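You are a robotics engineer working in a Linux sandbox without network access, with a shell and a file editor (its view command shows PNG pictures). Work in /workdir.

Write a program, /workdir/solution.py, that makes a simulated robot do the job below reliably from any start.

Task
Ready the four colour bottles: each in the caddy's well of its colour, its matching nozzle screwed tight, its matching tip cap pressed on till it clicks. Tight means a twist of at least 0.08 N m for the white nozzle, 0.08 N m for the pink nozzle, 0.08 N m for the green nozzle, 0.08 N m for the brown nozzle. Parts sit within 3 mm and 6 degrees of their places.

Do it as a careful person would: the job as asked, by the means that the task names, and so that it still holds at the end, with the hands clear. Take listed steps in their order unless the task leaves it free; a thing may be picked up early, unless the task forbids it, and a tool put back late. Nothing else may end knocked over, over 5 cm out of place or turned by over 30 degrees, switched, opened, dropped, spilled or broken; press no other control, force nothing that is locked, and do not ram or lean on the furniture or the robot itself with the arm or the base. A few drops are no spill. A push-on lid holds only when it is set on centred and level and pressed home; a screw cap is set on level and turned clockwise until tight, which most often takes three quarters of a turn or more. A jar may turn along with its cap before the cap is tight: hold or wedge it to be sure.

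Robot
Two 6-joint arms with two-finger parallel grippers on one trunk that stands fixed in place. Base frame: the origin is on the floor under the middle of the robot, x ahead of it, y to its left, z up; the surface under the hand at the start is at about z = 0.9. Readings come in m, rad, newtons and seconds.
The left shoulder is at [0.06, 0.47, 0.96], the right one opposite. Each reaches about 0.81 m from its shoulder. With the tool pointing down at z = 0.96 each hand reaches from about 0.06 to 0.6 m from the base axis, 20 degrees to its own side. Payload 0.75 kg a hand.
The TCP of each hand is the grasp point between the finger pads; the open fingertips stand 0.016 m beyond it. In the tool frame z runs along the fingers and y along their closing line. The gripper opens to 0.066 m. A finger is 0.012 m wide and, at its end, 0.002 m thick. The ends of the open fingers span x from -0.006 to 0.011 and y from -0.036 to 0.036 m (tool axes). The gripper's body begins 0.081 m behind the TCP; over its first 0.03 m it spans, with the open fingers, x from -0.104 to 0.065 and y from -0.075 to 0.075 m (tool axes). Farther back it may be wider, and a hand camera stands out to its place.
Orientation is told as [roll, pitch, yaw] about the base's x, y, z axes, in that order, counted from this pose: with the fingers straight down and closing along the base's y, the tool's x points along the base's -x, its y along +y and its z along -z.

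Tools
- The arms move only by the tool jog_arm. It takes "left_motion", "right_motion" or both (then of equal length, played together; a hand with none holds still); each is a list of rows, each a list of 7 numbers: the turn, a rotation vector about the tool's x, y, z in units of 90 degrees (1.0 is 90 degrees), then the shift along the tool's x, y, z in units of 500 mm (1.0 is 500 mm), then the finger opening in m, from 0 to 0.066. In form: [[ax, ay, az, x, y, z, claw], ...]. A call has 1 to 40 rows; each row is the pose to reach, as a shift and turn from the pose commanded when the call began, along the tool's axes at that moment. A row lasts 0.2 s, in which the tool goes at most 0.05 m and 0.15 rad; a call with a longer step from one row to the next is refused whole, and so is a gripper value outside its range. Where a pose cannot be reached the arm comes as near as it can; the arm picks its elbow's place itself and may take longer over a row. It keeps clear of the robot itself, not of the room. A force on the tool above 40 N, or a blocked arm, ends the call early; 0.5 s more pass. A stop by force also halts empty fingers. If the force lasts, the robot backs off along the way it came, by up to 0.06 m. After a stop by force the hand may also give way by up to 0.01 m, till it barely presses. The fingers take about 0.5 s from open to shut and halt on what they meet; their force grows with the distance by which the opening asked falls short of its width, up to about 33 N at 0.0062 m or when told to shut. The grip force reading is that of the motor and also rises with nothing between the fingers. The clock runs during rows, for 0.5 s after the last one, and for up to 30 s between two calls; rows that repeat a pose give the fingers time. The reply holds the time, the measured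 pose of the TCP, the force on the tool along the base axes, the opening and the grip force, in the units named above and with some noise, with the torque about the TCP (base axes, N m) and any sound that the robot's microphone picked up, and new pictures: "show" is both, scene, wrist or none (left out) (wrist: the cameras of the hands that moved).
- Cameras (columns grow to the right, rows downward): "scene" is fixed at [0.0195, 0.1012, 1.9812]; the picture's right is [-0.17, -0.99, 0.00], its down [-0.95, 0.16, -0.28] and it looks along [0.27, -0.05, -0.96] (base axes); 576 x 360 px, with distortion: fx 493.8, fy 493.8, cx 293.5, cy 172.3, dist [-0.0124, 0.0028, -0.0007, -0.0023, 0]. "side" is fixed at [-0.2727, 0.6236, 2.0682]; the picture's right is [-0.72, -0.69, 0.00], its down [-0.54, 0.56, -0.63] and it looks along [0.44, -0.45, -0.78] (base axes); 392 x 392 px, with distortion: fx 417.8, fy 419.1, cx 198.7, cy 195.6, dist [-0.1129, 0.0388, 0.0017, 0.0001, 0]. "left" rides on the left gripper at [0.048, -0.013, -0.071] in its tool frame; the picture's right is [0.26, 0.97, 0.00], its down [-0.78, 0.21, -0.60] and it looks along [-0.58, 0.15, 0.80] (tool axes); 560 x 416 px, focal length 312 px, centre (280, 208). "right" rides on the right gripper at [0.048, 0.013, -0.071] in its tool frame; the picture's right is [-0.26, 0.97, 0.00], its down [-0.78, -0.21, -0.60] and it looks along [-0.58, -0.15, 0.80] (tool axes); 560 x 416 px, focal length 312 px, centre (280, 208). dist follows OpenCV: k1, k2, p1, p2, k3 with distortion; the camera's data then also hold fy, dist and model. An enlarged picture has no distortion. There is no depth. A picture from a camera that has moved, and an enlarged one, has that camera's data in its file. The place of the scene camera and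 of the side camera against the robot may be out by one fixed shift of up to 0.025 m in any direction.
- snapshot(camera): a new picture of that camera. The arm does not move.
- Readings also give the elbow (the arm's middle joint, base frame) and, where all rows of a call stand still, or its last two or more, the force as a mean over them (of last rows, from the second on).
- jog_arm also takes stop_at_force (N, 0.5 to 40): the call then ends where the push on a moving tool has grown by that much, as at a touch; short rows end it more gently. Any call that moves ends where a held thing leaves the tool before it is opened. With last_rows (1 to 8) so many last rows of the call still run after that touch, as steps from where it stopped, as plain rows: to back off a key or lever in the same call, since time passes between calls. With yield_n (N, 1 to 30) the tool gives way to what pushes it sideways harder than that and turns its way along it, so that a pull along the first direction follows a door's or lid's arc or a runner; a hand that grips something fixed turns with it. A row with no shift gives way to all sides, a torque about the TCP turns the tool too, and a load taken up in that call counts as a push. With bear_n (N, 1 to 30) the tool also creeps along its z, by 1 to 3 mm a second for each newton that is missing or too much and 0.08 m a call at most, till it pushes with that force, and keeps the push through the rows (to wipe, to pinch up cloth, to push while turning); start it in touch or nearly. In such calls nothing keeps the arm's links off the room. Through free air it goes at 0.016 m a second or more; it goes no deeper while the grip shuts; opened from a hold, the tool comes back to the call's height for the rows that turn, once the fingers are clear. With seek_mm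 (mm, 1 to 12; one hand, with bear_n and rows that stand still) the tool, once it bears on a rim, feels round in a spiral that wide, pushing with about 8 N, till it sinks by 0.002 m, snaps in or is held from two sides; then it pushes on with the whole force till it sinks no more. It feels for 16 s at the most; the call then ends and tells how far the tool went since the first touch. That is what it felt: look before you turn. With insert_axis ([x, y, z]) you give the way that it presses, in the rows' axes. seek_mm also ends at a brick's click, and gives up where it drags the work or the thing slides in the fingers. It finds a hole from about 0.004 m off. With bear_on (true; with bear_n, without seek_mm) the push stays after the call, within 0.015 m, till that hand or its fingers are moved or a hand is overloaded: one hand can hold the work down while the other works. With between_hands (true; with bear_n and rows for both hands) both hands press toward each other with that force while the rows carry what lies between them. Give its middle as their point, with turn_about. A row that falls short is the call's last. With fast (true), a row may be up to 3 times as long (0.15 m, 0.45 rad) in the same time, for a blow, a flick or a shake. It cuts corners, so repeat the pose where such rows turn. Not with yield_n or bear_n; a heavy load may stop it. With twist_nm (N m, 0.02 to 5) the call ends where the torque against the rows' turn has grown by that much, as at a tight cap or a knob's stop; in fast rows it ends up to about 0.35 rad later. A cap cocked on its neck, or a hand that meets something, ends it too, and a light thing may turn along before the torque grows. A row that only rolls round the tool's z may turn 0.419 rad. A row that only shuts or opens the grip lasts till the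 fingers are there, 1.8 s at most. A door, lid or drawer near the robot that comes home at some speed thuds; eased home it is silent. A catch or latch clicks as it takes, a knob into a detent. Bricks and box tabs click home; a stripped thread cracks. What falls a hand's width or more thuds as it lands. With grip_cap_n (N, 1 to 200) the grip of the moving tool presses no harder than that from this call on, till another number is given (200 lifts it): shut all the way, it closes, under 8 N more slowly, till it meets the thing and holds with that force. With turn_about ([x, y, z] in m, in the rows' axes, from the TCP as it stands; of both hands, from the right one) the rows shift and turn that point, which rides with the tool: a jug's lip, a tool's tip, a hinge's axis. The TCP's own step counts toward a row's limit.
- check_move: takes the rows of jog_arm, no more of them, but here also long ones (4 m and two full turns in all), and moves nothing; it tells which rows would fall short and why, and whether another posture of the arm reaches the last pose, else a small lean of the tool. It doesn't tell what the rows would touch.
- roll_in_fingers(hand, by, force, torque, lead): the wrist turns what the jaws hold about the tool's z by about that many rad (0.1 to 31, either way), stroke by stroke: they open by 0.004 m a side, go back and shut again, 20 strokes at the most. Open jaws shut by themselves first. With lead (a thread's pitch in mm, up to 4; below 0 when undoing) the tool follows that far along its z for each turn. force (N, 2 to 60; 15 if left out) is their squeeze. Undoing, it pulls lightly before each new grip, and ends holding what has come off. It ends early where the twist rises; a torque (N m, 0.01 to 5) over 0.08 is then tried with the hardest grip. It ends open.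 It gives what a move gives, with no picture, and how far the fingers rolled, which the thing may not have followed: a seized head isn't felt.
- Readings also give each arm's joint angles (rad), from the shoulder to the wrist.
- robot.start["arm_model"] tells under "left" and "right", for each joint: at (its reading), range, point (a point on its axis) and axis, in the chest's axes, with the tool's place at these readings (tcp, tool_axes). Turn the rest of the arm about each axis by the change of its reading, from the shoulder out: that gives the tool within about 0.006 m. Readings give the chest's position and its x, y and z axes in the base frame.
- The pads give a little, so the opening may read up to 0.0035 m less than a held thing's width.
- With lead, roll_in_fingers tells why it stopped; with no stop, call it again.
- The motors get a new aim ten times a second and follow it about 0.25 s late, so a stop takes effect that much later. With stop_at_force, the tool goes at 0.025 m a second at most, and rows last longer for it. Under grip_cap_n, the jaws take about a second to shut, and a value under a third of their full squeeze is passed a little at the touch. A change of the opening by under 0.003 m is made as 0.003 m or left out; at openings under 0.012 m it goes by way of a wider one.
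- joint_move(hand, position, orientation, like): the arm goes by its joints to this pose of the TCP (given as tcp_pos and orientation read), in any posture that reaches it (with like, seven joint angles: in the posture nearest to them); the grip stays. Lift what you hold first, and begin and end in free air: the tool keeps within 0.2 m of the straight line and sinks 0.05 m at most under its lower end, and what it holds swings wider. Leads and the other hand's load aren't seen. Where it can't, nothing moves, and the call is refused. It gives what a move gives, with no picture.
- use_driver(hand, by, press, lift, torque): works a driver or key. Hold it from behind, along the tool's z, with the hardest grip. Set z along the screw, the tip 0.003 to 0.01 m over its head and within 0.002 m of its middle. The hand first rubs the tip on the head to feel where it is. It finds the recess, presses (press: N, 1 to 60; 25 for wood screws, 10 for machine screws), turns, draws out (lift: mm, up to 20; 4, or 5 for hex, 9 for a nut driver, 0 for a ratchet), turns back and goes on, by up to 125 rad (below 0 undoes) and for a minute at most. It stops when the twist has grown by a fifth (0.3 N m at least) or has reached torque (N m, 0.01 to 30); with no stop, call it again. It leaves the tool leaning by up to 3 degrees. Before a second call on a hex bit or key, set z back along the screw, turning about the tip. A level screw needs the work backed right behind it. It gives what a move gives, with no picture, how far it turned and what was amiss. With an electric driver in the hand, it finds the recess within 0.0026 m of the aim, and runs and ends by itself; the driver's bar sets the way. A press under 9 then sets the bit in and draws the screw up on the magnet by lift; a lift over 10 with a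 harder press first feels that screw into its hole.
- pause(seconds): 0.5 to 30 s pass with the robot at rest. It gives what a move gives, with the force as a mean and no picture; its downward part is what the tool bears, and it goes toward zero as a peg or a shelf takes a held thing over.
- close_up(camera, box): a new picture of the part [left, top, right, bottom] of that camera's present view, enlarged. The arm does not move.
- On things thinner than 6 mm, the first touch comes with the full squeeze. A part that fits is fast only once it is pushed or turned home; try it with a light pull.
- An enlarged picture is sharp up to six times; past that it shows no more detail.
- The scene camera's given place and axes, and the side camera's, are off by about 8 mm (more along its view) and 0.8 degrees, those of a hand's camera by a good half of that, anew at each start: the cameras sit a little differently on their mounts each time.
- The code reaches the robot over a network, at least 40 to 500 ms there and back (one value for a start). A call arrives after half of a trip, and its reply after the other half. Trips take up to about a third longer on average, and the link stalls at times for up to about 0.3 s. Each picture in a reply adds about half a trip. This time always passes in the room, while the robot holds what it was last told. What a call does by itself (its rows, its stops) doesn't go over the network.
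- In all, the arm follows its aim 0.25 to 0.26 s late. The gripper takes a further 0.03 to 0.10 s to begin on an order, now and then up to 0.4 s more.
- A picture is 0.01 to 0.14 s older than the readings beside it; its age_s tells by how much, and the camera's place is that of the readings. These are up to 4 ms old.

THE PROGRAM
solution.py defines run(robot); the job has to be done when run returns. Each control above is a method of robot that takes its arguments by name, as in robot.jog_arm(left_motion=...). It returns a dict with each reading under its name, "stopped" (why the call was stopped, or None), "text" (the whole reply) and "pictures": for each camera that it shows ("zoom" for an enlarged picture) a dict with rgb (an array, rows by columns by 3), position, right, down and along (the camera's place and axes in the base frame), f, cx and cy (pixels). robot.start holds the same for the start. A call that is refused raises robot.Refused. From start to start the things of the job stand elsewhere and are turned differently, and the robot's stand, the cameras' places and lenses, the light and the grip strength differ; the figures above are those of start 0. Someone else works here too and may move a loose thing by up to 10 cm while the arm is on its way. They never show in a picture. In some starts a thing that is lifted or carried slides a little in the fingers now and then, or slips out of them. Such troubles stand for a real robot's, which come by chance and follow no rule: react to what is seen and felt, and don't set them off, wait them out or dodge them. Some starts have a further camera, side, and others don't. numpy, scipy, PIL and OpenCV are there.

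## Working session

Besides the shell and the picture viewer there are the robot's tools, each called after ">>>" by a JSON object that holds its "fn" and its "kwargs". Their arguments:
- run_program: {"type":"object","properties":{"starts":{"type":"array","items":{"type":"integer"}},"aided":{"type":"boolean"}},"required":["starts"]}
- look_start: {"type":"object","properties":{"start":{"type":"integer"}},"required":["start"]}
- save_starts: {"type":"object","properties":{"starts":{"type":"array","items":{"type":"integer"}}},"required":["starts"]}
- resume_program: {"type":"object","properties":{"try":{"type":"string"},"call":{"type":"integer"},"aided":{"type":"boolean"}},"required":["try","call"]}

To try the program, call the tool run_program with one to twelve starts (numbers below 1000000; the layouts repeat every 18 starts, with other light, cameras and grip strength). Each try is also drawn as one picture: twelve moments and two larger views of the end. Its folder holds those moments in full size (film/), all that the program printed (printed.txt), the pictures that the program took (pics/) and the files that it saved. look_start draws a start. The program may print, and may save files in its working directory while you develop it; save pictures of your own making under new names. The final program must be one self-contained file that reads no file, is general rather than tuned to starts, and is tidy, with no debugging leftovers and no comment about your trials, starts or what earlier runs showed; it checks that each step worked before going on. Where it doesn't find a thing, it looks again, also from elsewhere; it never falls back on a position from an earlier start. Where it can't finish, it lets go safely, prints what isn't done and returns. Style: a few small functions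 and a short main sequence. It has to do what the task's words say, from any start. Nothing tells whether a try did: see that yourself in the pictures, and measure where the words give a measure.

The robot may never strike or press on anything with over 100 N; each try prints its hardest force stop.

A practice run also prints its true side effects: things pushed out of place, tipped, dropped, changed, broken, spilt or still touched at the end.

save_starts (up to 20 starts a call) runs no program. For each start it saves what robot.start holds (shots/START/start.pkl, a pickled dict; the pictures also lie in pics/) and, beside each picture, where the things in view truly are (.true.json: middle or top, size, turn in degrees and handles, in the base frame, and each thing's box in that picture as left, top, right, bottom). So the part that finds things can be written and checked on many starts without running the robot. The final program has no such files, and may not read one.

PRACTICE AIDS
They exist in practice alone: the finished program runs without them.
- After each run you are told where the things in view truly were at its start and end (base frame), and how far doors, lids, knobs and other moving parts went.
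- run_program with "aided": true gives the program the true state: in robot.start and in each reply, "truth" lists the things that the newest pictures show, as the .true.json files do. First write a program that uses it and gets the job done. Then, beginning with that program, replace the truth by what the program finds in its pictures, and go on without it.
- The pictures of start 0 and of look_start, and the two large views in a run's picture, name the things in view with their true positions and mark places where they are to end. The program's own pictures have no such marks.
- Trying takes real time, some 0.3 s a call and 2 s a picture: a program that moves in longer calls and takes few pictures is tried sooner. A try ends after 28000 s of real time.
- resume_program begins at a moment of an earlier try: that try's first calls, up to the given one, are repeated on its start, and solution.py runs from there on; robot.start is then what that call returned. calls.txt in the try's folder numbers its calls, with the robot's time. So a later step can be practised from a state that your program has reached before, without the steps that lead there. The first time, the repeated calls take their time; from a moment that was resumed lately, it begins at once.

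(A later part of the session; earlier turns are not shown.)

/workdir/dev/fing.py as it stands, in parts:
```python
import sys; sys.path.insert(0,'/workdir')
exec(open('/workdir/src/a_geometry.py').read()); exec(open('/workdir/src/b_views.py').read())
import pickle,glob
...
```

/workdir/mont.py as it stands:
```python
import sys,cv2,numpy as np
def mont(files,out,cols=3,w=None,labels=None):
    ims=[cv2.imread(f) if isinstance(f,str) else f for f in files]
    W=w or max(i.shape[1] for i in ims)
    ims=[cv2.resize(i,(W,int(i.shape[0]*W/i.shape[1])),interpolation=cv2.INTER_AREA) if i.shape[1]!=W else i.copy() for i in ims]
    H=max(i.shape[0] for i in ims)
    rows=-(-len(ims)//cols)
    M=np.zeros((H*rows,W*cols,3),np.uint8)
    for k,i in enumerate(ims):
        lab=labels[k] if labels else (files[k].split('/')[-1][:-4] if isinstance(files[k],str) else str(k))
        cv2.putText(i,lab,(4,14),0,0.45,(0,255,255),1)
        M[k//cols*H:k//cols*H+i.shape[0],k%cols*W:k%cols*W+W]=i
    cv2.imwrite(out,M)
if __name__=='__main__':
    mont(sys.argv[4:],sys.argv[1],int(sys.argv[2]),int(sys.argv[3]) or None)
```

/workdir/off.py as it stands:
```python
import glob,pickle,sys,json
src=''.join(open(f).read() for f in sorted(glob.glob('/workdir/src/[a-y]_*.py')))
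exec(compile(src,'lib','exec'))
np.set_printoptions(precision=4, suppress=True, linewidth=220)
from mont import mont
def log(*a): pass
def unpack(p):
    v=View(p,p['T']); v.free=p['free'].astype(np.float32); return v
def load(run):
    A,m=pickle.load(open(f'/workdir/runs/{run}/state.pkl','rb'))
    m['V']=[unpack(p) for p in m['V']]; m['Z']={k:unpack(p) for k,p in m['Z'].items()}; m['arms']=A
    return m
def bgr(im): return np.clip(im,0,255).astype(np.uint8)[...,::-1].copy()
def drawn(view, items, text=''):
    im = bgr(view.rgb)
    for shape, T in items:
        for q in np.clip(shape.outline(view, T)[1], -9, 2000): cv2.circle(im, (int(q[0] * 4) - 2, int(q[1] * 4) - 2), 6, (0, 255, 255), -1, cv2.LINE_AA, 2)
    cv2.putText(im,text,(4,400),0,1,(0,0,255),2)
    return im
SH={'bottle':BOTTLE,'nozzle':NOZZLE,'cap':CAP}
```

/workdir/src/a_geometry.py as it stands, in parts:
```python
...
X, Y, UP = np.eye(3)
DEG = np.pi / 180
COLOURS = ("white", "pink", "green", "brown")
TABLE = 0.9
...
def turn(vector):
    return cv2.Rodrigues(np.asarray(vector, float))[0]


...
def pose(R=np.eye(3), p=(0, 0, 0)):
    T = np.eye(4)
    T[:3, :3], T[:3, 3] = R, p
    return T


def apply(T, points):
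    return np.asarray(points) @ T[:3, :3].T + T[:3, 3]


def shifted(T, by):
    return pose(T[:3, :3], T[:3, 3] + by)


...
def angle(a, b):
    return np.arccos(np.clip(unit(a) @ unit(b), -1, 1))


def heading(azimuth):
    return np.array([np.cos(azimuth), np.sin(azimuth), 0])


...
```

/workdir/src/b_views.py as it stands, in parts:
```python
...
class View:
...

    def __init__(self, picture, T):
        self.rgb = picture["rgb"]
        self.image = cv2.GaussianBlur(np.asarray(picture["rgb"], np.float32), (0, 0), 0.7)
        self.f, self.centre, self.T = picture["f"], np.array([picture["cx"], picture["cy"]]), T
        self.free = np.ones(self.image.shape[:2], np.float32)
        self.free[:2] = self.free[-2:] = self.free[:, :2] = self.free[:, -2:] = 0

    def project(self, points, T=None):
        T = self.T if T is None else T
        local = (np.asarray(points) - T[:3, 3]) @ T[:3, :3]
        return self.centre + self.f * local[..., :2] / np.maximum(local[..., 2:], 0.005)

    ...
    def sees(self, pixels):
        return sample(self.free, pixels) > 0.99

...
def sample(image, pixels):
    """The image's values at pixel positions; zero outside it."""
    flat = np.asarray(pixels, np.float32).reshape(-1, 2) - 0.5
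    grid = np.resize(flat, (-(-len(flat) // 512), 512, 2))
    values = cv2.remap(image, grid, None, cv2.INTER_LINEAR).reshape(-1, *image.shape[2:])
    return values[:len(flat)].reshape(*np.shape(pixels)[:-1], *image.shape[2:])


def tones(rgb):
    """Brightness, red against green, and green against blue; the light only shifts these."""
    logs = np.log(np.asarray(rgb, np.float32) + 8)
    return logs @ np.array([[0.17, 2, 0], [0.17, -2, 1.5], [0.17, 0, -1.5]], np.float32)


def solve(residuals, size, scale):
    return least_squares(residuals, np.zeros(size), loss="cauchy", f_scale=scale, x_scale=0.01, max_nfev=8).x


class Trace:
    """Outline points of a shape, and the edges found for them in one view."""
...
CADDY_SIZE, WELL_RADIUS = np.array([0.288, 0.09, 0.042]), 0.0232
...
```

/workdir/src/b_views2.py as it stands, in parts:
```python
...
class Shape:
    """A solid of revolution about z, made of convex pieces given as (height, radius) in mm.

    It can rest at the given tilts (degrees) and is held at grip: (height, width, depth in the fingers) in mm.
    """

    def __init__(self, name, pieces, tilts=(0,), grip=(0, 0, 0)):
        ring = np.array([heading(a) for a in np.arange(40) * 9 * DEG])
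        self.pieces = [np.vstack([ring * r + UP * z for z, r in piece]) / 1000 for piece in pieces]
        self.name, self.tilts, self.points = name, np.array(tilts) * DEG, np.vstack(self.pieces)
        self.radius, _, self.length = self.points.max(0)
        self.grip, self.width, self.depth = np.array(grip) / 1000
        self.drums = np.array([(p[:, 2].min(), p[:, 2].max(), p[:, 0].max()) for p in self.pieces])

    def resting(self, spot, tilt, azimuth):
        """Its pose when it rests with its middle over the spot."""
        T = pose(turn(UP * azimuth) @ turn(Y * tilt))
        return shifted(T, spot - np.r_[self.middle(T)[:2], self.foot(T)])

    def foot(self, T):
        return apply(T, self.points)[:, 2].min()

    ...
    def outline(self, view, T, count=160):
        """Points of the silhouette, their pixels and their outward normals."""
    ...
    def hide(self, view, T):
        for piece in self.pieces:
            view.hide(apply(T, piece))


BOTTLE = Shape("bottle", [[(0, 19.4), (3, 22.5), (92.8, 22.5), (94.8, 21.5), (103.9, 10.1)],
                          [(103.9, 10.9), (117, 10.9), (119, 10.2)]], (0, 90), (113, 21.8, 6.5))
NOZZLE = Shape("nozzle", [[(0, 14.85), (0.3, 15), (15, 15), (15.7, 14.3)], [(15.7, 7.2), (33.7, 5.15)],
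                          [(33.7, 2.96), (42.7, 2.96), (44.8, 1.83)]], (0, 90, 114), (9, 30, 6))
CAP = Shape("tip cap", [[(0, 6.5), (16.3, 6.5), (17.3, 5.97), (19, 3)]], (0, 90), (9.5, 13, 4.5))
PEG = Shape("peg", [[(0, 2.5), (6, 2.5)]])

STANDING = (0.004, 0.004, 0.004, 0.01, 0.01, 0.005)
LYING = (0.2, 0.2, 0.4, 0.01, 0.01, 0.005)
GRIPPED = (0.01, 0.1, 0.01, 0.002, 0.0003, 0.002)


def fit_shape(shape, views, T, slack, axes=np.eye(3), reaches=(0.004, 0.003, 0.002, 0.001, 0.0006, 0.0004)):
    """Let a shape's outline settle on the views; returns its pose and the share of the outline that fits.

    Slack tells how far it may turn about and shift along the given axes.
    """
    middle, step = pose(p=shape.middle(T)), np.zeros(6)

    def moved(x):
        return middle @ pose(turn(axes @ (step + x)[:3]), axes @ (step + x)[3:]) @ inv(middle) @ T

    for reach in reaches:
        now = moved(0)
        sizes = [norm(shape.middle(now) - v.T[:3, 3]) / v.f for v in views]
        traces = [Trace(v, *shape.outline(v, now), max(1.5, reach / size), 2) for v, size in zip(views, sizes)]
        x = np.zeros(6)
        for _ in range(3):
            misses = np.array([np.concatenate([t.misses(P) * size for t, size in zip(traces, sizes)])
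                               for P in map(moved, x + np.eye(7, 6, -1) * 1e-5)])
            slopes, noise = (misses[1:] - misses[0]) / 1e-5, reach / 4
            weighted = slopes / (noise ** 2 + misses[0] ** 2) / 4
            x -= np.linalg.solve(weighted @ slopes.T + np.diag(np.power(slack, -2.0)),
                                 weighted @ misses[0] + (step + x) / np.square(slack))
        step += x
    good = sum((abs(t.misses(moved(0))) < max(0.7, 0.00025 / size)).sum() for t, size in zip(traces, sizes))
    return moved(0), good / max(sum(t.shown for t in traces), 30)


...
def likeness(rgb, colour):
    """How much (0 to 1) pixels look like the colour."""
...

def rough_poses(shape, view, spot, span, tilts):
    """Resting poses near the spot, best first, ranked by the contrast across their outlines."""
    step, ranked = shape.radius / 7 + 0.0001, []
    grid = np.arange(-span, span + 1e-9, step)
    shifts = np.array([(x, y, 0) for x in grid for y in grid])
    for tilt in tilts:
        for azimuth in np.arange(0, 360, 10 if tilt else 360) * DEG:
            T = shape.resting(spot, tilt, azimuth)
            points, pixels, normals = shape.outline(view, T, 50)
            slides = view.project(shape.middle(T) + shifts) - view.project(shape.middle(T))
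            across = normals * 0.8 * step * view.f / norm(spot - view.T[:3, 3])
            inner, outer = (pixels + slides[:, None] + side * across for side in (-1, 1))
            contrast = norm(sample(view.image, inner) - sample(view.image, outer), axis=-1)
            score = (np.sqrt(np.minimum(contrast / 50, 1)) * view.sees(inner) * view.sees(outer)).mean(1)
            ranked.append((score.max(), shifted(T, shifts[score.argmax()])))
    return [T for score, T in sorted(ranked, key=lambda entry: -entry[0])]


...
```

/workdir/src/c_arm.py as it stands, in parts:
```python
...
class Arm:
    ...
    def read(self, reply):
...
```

```bash
cd /workdir && python3 - <<'E'
p='src/b_views.py'; s=open(p).read()
s=s.replace('''    def __init__(self, picture, T):
        self.rgb = picture["rgb"]
        self.image = cv2.GaussianBlur(np.asarray(picture["rgb"], np.float32), (0, 0), 0.7)
''','''    def __init__(self, picture, T, gains=1.0):
        self.image = cv2.GaussianBlur(np.asarray(picture["rgb"] * gains, np.float32), (0, 0), 0.7)
''')
s=s.replace('''def solve(residuals''','''def grey_gains(views):
    """Factors for red, green and blue that make the table in these views grey."""
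    pixels = np.vstack([view.image[::4, ::4].reshape(-1, 3) for view in views])
    light, a, b = tones(pixels).T
    table = pixels[(light > np.median(light)) & (np.hypot(a, b) < 0.35) & (pixels.max(1) < 245)]
    return np.median(table.mean(1, keepdims=True) / table, 0) if len(table) else np.ones(3)


def solve(residuals''')
open(p,'w').write(s)

p='src/b_views2.py'; s=open(p).read()
s=s.replace('''    It can rest at the given tilts (degrees) and is held at grip: (height, width, depth in the fingers) in mm.
    """

    def __init__(self, name, pieces, tilts=(0,), grip=(0, 0, 0)):''','''    It can rest at the given tilts (degrees). A grip is (height, width, depth in the fingers) in mm.
    """

    def __init__(self, name, pieces, tilts=(0,), grips=()):''')
s=s.replace("        self.grip, self.width, self.depth = np.array(grip) / 1000\n","        self.grips = np.array(grips) / 1000\n")
s=s.replace("(0, 90), (113, 21.8, 6.5))","(0, 90), [(113, 21.8, 6.5), (72, 45, 10)])").replace("(0, 90, 114), (9, 30, 6))","(0, 90, 114), [(9, 30, 6)])").replace("(0, 90), (9.5, 13, 4.5))","(0, 90), [(9.5, 13, 4.5)])")
s=s.replace('''STANDING = (0.004, 0.004, 0.004, 0.01, 0.01, 0.005)
LYING = (0.2, 0.2, 0.4, 0.01, 0.01, 0.005)
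GRIPPED = (0.01, 0.1, 0.01, 0.002, 0.0003, 0.002)
''','''RESTING = (0.012, 0.012, 0.4, 0.01, 0.01, 0.003)
ASKEW = (0.2, 0.2, 0.4, 0.01, 0.01, 0.005)
GRIPPED = (0.01, 0.1, 0.01, 0.002, 0.0003, 0.002)
''')
a=s.index('def rough_poses')
s=s[:a]+'''def lattice(span, step, across=X, along=Y):
    steps = np.arange(-(span // step), span // step + 1) * step
    return np.array([across * a + along * b for a in steps for b in steps])


def rough_poses(shape, view, poses, shifts):
    """The poses, each with its best shift, ranked by the contrast across their outlines."""
    ranked = []
    for T in poses:
        points, pixels, normals = shape.outline(view, T, 50)
        slides = view.project(shape.middle(T) + shifts) - view.project(shape.middle(T))
        across = normals * shape.radius / 8 * view.f / norm(shape.middle(T) - view.T[:3, 3])
        inner, outer = (pixels + slides[:, None] + side * across for side in (-1, 1))
        contrast = norm(sample(view.image, inner) - sample(view.image, outer), axis=-1)
        score = (np.sqrt(np.minimum(contrast / 50, 1)) * view.sees(inner) * view.sees(outer)).mean(1)
        ranked.append((score.max(), shifted(T, shifts[score.argmax()])))
    return [T for score, T in sorted(ranked, key=lambda entry: -entry[0])]


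def recognise(shape, view, poses, span, slack=RESTING, axes=np.eye(3), plane=(X, Y)):
    """Of these poses, shifted in a plane by up to span, the one that fits best, and the share that fits."""
    starts = []
    for T in rough_poses(shape, view, poses, lattice(span, shape.radius / 7, *plane)):
        if len(starts) < 6 and all(angle(T[:3, 2], other[:3, 2]) > 0.3 for other in starts):
            starts.append(T)
    reaches = np.geomspace(shape.radius / 4, 0.0004, 6)
    return max((fit_shape(shape, view, T, slack, axes, reaches) for T in starts), key=lambda fit: fit[1])
'''
a=s.index('def fit_shape'); b=s.index('HUES =')
s=s[:a]+'''def fit_shape(shape, view, T, slack=RESTING, axes=np.eye(3), reaches=(0.004, 0.003, 0.002, 0.001, 0.0006, 0.0004)):
    """Let a shape's outline settle on a view; returns its pose and the share of the outline that fits.

    Slack tells how far it may turn about and shift along the given axes.
    """
    middle, step = pose(p=shape.middle(T)), np.zeros(6)
    pixel = norm(shape.middle(T) - view.T[:3, 3]) / view.f

    def moved(x):
        return middle @ pose(turn(axes @ x[:3]), axes @ x[3:]) @ inv(middle) @ T

    for reach in reaches:
        trace = Trace(view, *shape.outline(view, moved(step)), max(1.5, reach / pixel), 2)
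        for _ in range(3):
            misses = np.array([trace.misses(moved(x)) * pixel for x in step + np.eye(7, 6, -1) * 1e-5])
            slopes = (misses[1:] - misses[0]) / 1e-5
            weighted = slopes / (reach ** 2 / 4 + 4 * misses[0] ** 2)
            step -= np.linalg.solve(weighted @ slopes.T + np.diag(np.power(slack, -2.0)),
                                    weighted @ misses[0] + step / np.square(slack))
    good = abs(trace.misses(moved(step))) < max(0.7, 0.00025 / pixel)
    return moved(step), good.sum() / max(trace.shown, 30)


'''+s[b:]
s=s.replace('''    def foot(self, T):''','''    def rests(self, spot):
        """All the ways in which it can rest on the spot."""
        return [self.resting(spot, tilt, azimuth) for tilt in self.tilts
                for azimuth in np.arange(0, 360, 10 if tilt else 360) * DEG]

    def foot(self, T):''')
open(p,'w').write(s)
E
cat > src/e_maps.py <<'E'


# ---------------------------------------------------------------- maps of the table

CELL, BOARD = 0.002, 0.008
GRID = np.stack(np.meshgrid(np.arange(0.14, 0.8, CELL), np.arange(-0.8, 0.66, CELL), [0], indexing="ij"), -1)[:, :, 0]


def cells(points):
    """The indices of the map cells under these points."""
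    index = np.round((np.asarray(points) - GRID[0, 0])[..., :2] / CELL).astype(int)
    return tuple(np.clip(index, 0, np.subtract(GRID.shape[:2], 1)).T)


def disc(radius):
    return cv2.getStructuringElement(cv2.MORPH_ELLIPSE, (2 * round(radius / CELL) + 1,) * 2)


def blurred(layer, radius):
    return cv2.GaussianBlur(layer, (0, 0), radius / CELL)


def overlay(views, measure, height, spread=0.0, quantile=0.5):
    """A measure of the pictures laid on the level plane at this height, as the views agree on it."""
    layers = []
    for view in views:
        pixels = view.project(GRID + UP * height)
        seen = sample(cv2.erode(view.free, np.ones((7, 7))), pixels) > 0.99
        layer = cv2.dilate(sample(measure(view.image).astype(np.float32), pixels) * seen, disc(spread))
        layers.append(np.where(seen, layer, np.nan))
    rank = np.round((np.isfinite(layers).sum(0) - 1) * quantile - 0.01).astype(int)
    return np.nan_to_num(np.take_along_axis(np.sort(layers, 0), rank[None], 0)[0])


def edginess(image):
    return np.hypot(*np.gradient(cv2.GaussianBlur(tones(image)[..., 0], (0, 0), 1.5)))


def map_boards(views):
    """Where the blue boards lie."""
    blue = overlay(views, lambda image: likeness(image, "board"), TABLE + BOARD, quantile=0.7) > 0.4
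    blue = cv2.morphologyEx(blue.astype(np.uint8), cv2.MORPH_OPEN, disc(0.006))
    boards = np.zeros_like(blue)
    for contour in cv2.findContours(blue, cv2.RETR_EXTERNAL, cv2.CHAIN_APPROX_SIMPLE)[0]:
        box = cv2.minAreaRect(contour)
        if 0.12 < min(box[1]) * CELL and max(box[1]) * CELL < 0.26:
            cv2.fillConvexPoly(boards, cv2.boxPoints(box).round().astype(np.int32), 1)
    return boards


def likely_spots(views, shape, colour, count):
    """The places that look most like a thing of this size and colour."""
    scores = []
    for height, size in {(shape.radius, shape.radius), (max(shape.radius, shape.length * 0.3), shape.radius)}:
        layer = overlay(views, lambda image: likeness(image, colour), TABLE + height + BOARD / 2)
        if colour == "white":
            layer = layer * 0.6 + np.minimum(overlay(views, edginess, TABLE + height, size / 2) * 25, 0.7)
        around = [np.roll(blurred(layer, size * 0.6), (heading(a)[:2] * size * 2.8 / CELL).round().astype(int), (0, 1))
                  for a in np.arange(12) * 30 * DEG]
        scores.append(blurred(layer, size * 0.6) - np.sort(around, 0)[-3])
    score, spots = np.max(scores, 0), []
    for _ in range(count):
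        spots.append(GRID.reshape(-1, 3)[score.argmax()])
        score[norm(GRID - spots[-1], axis=-1) < shape.radius * 2] = -1
    return spots
E
cat > dev/an15.py <<'E'
import sys,time,warnings; sys.path.insert(0,'/workdir'); warnings.simplefilter('ignore')
from off import *
P=pickle.load(open('poses.pkl','rb')); ims=[]
for s in (8,12,13,7,3,11,14,10):
    m=load(f'027_start{s}'); V=m['V']; out=[]; t0=time.time()
    for vs in (V[:8],V[8:]):
        g=grey_gains(vs)
        for v in vs: v.image*=g.astype(np.float32)
    box=np.array(list(itertools.product((-.5,.5),(-.5,.5),(-1,0))))*CADDY_SIZE
    for v in V: v.hide(apply(m['caddy'],box))
    B=map_boards(V)
    im=bgr(np.stack([overlay(V,lambda i:i[...,k],.908) for k in range(3)],-1)); im[cv2.morphologyEx(B,cv2.MORPH_GRADIENT,np.ones((2,2)))>0]=(0,255,255); ims.append(im[::-1,::-1].copy())
    for sh,nm in ((BOTTLE,'squeeze bottle'),(NOZZLE,'nozzle'),(CAP,'tip cap')):
        for c in COLOURS[::-1]:
            T=P[s,c+' '+nm]; S=likely_spots(V,sh,c,12); d=[norm((p-sh.middle(T))[:2]) for p in S]
            k=[i for i,e in enumerate(d) if e<sh.radius+.004]
            out.append('%s%s %s'%(c[0],sh.name[0],'%d(%d)'%(k[0],d[k[0]]*1e3) if k else 'NONE'))
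            for v in V: sh.hide(v,T)
    print(s,' | '.join(out),round(time.time()-t0),g.round(2))
mont(ims,'v/m.png',3,640)
E
sed -i 's/v=View(p,p\[.T.\]); v.free/v=View(p,p["T"]); v.rgb=p["rgb"]; v.free/' off.py; python3 dev/an15.py
```

```text
8 bb 2(8) | gb 1(6) | pb 0(1) | wb NONE | bn 0(1) | gn 0(9) | pn 0(10) | wn NONE | bt 1(2) | gt 0(1) | pt 0(0) | wt 0(2) 7 [0.99 1.01 0.99]
12 bb 2(10) | gb 0(3) | pb 1(6) | wb NONE | bn 0(1) | gn 0(9) | pn 0(13) | wn NONE | bt 0(1) | gt 0(2) | pt 0(2) | wt 0(1) 7 [0.98 1.   1.02]
13 bb 4(15) | gb 1(7) | pb 1(8) | wb NONE | bn 0(2) | gn 0(11) | pn 0(8) | wn 0(9) | bt 0(3) | gt 0(1) | pt 0(1) | wt 1(0) 7 [0.98 0.99 1.03]
7 bb 3(3) | gb 1(5) | pb 1(3) | wb NONE | bn 0(1) | gn 0(1) | pn 0(9) | wn NONE | bt 0(1) | gt 0(2) | pt 0(0) | wt 0(1) 7 [1.04 0.99 0.97]
3 bb 3(7) | gb 1(2) | pb 0(3) | wb NONE | bn 0(1) | gn 0(11) | pn 0(11) | wn 4(6) | bt 0(1) | gt 0(1) | pt 0(0) | wt 0(1) 7 [0.98 1.01 1.01]
11 bb 2(4) | gb 4(16) | pb 1(2) | wb NONE | bn 0(3) | gn 0(8) | pn 0(11) | wn NONE | bt 0(1) | gt 0(1) | pt 0(0) | wt 0(2) 7 [0.98 1.   1.01]
14 bb 4(9) | gb 0(4) | pb 1(3) | wb 7(9) | bn 1(1) | gn 0(9) | pn 0(11) | wn 0(9) | bt 1(2) | gt 0(0) | pt 0(2) | wt 0(1) 6 [0.95 1.   1.05]
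10 bb 2(1) | gb 1(11) | pb 1(9) | wb NONE | bn 0(2) | gn 0(9) | pn 0(11) | wn 1(4) | bt 0(0) | gt 0(1) | pt 0(3) | wt 0(2) 7 [1.   1.01 0.99]
```

View /workdir/v/m.png

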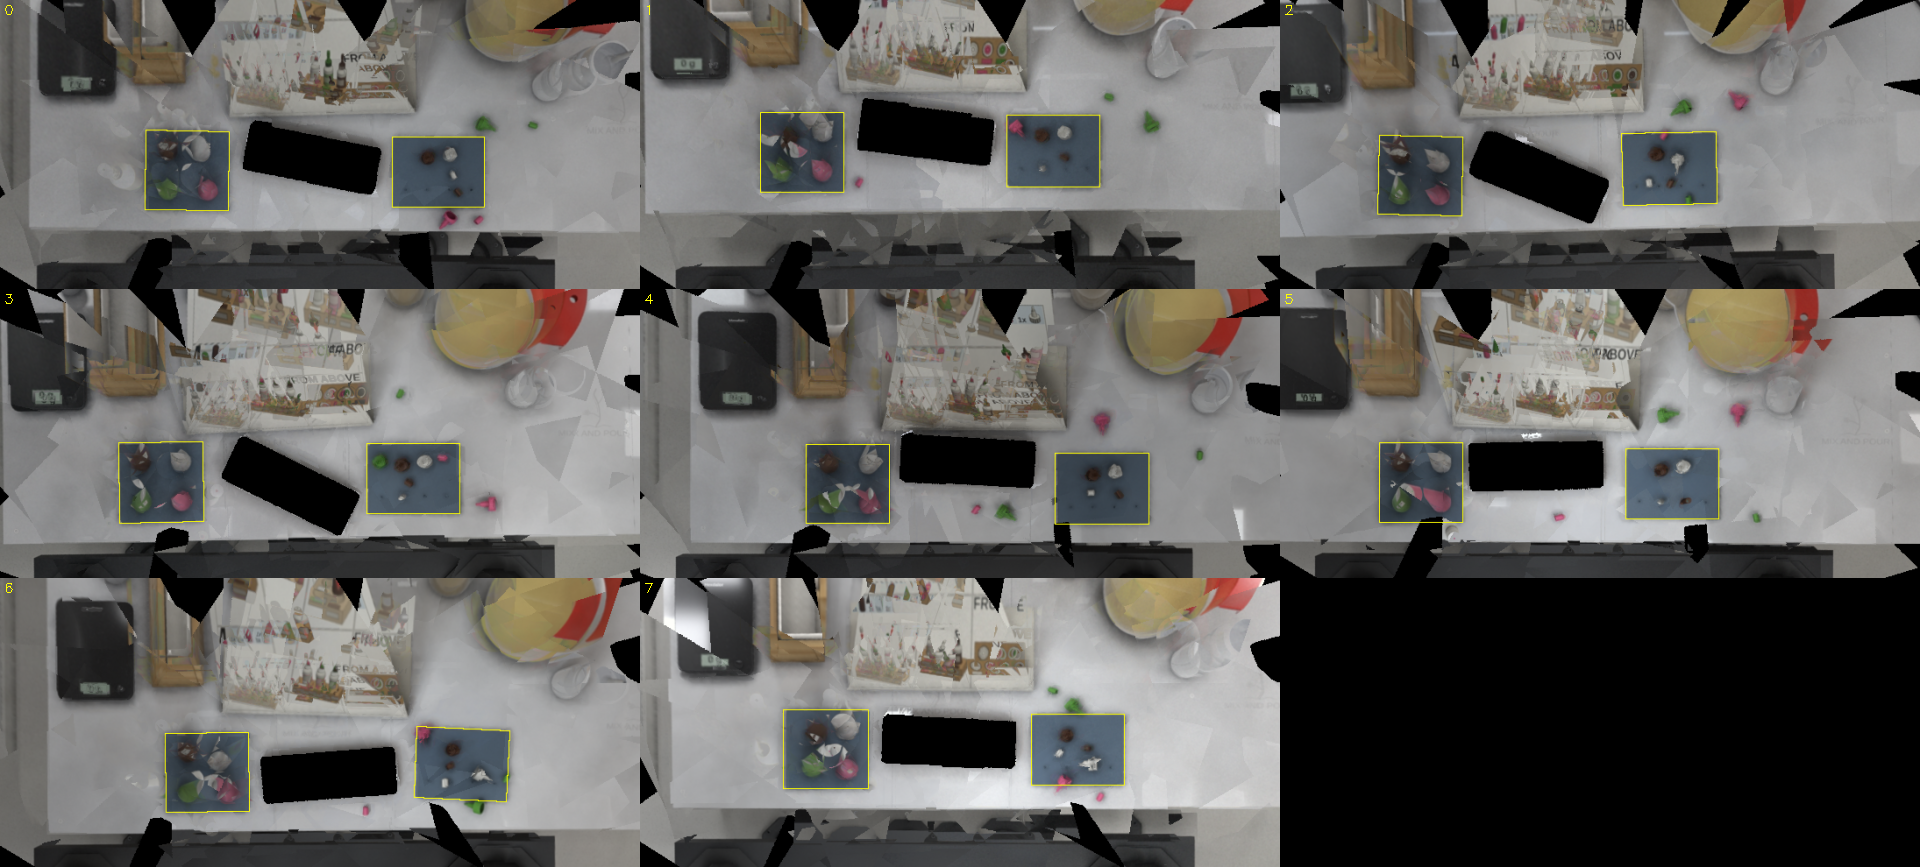

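```bash
cd /workdir && python3 - <<'E'
p='src/e_maps.py'; s=open(p).read()
a=s.index('def likely_spots')
s=s[:a]+'''def map_table(views):
    """Where the table's top is: all that lies beyond its front edge."""
    grey = overlay(views, lambda image: tones(image)[..., 0], TABLE)
    rise = np.minimum(np.gradient(blurred(grey, 0.003), axis=0), 0.02)
    rows, columns = np.arange(5, 80), np.arange(80, grey.shape[1] - 80)
    lines = [(row, slope) for row in rows for slope in np.arange(-0.03, 0.031, 0.005)]

    def edge(row, slope, at):
        return np.clip(row + slope * (at - columns.mean()), 0, None).astype(int)

    strengths = np.array([np.median(rise[edge(*one, columns), columns]) for one in lines])
    front = max(one for one, strength in zip(lines, strengths) if strength >= min(0.008, 0.8 * strengths.max()))
    return np.arange(grey.shape[0])[:, None] > edge(*front, np.arange(grey.shape[1]))


def likely_spots(views, shape, colour, boards, region):
    """The places in a region that look most like a thing of this size and colour, best first."""
    height, size = TABLE + min(shape.radius, 0.016), shape.radius
    layer = overlay(views, lambda image: likeness(image, colour), height)
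    busy = np.minimum(overlay(views, edginess, height, size / 2) / 0.015, 1) * (1 - cv2.dilate(boards, disc(0.01)))
    if colour == "white":
        layer *= np.maximum(cv2.erode(boards, disc(0.004)), 0.5 * busy)
    layer, busy = blurred(layer, size * 0.6), blurred(busy, size * 0.6)
    ring = [(heading(a)[:2] * (size * 2 + 0.012) / CELL).round().astype(int) for a in np.arange(12) * 30 * DEG]
    score = layer - np.sort([np.roll(layer + 0.3 * busy, step, (0, 1)) for step in ring], 0)[7]
    score[~region] = -1
    while score.max() > 0.03:
        spot = GRID.reshape(-1, 3)[score.argmax()]
        score[norm(GRID - spot, axis=-1) < size * 2] = -1
        yield spot
'''
open(p,'w').write(s)
p='dev/an15.py'; s=open(p).read()
s=s.replace("B=map_boards(V)","B=map_boards(V); TB=map_table(V); R=TB&(np.minimum(norm(GRID-[.06,.47,0],axis=-1),norm(GRID-[.06,-.47,0],axis=-1))<.68)")
s=s.replace("S=likely_spots(V,sh,c,12)","S=list(itertools.islice(likely_spots(V,sh,c,B,R),12))").replace("morphologyEx(B,","morphologyEx(B+R.astype(np.uint8),")
s=s.replace("'%d(%d)'%(k[0],d[k[0]]*1e3)","'%d/%d(%d)'%(k[0],len(S),d[k[0]]*1e3)")
open(p,'w').write(s)
E
python3 dev/an15.py
```

```text
8 bb 1/3(12) | gb 0/3(6) | pb 0/3(3) | wb 0/12(4) | bn 0/3(1) | gn 0/3(10) | pn 0/2(10) | wn 0/12(2) | bt 0/5(2) | gt 0/2(1) | pt 0/3(0) | wt 0/12(2) 8 [0.99 1.01 0.99]
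12 bb 1/3(10) | gb 0/3(3) | pb 0/3(5) | wb 0/12(5) | bn 0/3(2) | gn 0/3(9) | pn 0/3(12) | wn 0/12(0) | bt 0/3(1) | gt 0/2(2) | pt 0/3(2) | wt 0/12(1) 7 [0.98 1.   1.02]
13 bb 1/3(15) | gb 0/3(6) | pb 0/3(2) | wb 0/12(6) | bn 0/3(1) | gn 0/3(12) | pn 0/3(10) | wn 0/12(13) | bt 0/5(3) | gt 0/5(1) | pt 0/5(2) | wt 0/12(2) 7 [0.98 0.99 1.03]
7 bb 1/4(4) | gb 0/2(5) | pb 1/3(4) | wb 0/12(4) | bn 0/4(1) | gn 0/3(1) | pn 0/3(11) | wn 0/12(0) | bt 0/9(1) | gt 0/2(0) | pt 0/6(0) | wt 0/12(2) 6 [1.04 0.99 0.97]
3 bb 1/5(3) | gb 1/3(9) | pb 0/3(5) | wb 0/12(2) | bn 0/4(1) | gn 0/3(12) | pn 0/3(11) | wn 0/12(1) | bt 0/8(2) | gt 0/3(1) | pt 0/3(1) | wt 0/12(1) 7 [0.98 1.01 1.01]
11 bb 0/5(3) | gb 2/3(11) | pb 0/3(3) | wb 0/12(1) | bn 0/7(1) | gn 0/3(8) | pn 0/3(11) | wn 0/12(1) | bt 0/11(2) | gt 0/4(1) | pt 0/7(2) | wt 0/12(0) 7 [0.98 1.   1.01]
14 bb 1/3(8) | gb 1/3(3) | pb 0/3(3) | wb 0/12(1) | bn 0/2(1) | gn 0/3(9) | pn 0/3(13) | wn 0/12(9) | bt 0/3(1) | gt 0/4(2) | pt 0/3(2) | wt 0/12(2) 7 [0.95 1.   1.05]
10 bb 0/3(5) | gb 0/2(9) | pb 0/3(7) | wb 0/12(3) | bn 0/2(2) | gn 0/3(9) | pn 0/3(13) | wn 0/12(10) | bt 0/1(0) | gt 0/1(1) | pt 0/2(3) | wt 0/12(1) 7 [1.   1.01 0.99]
```

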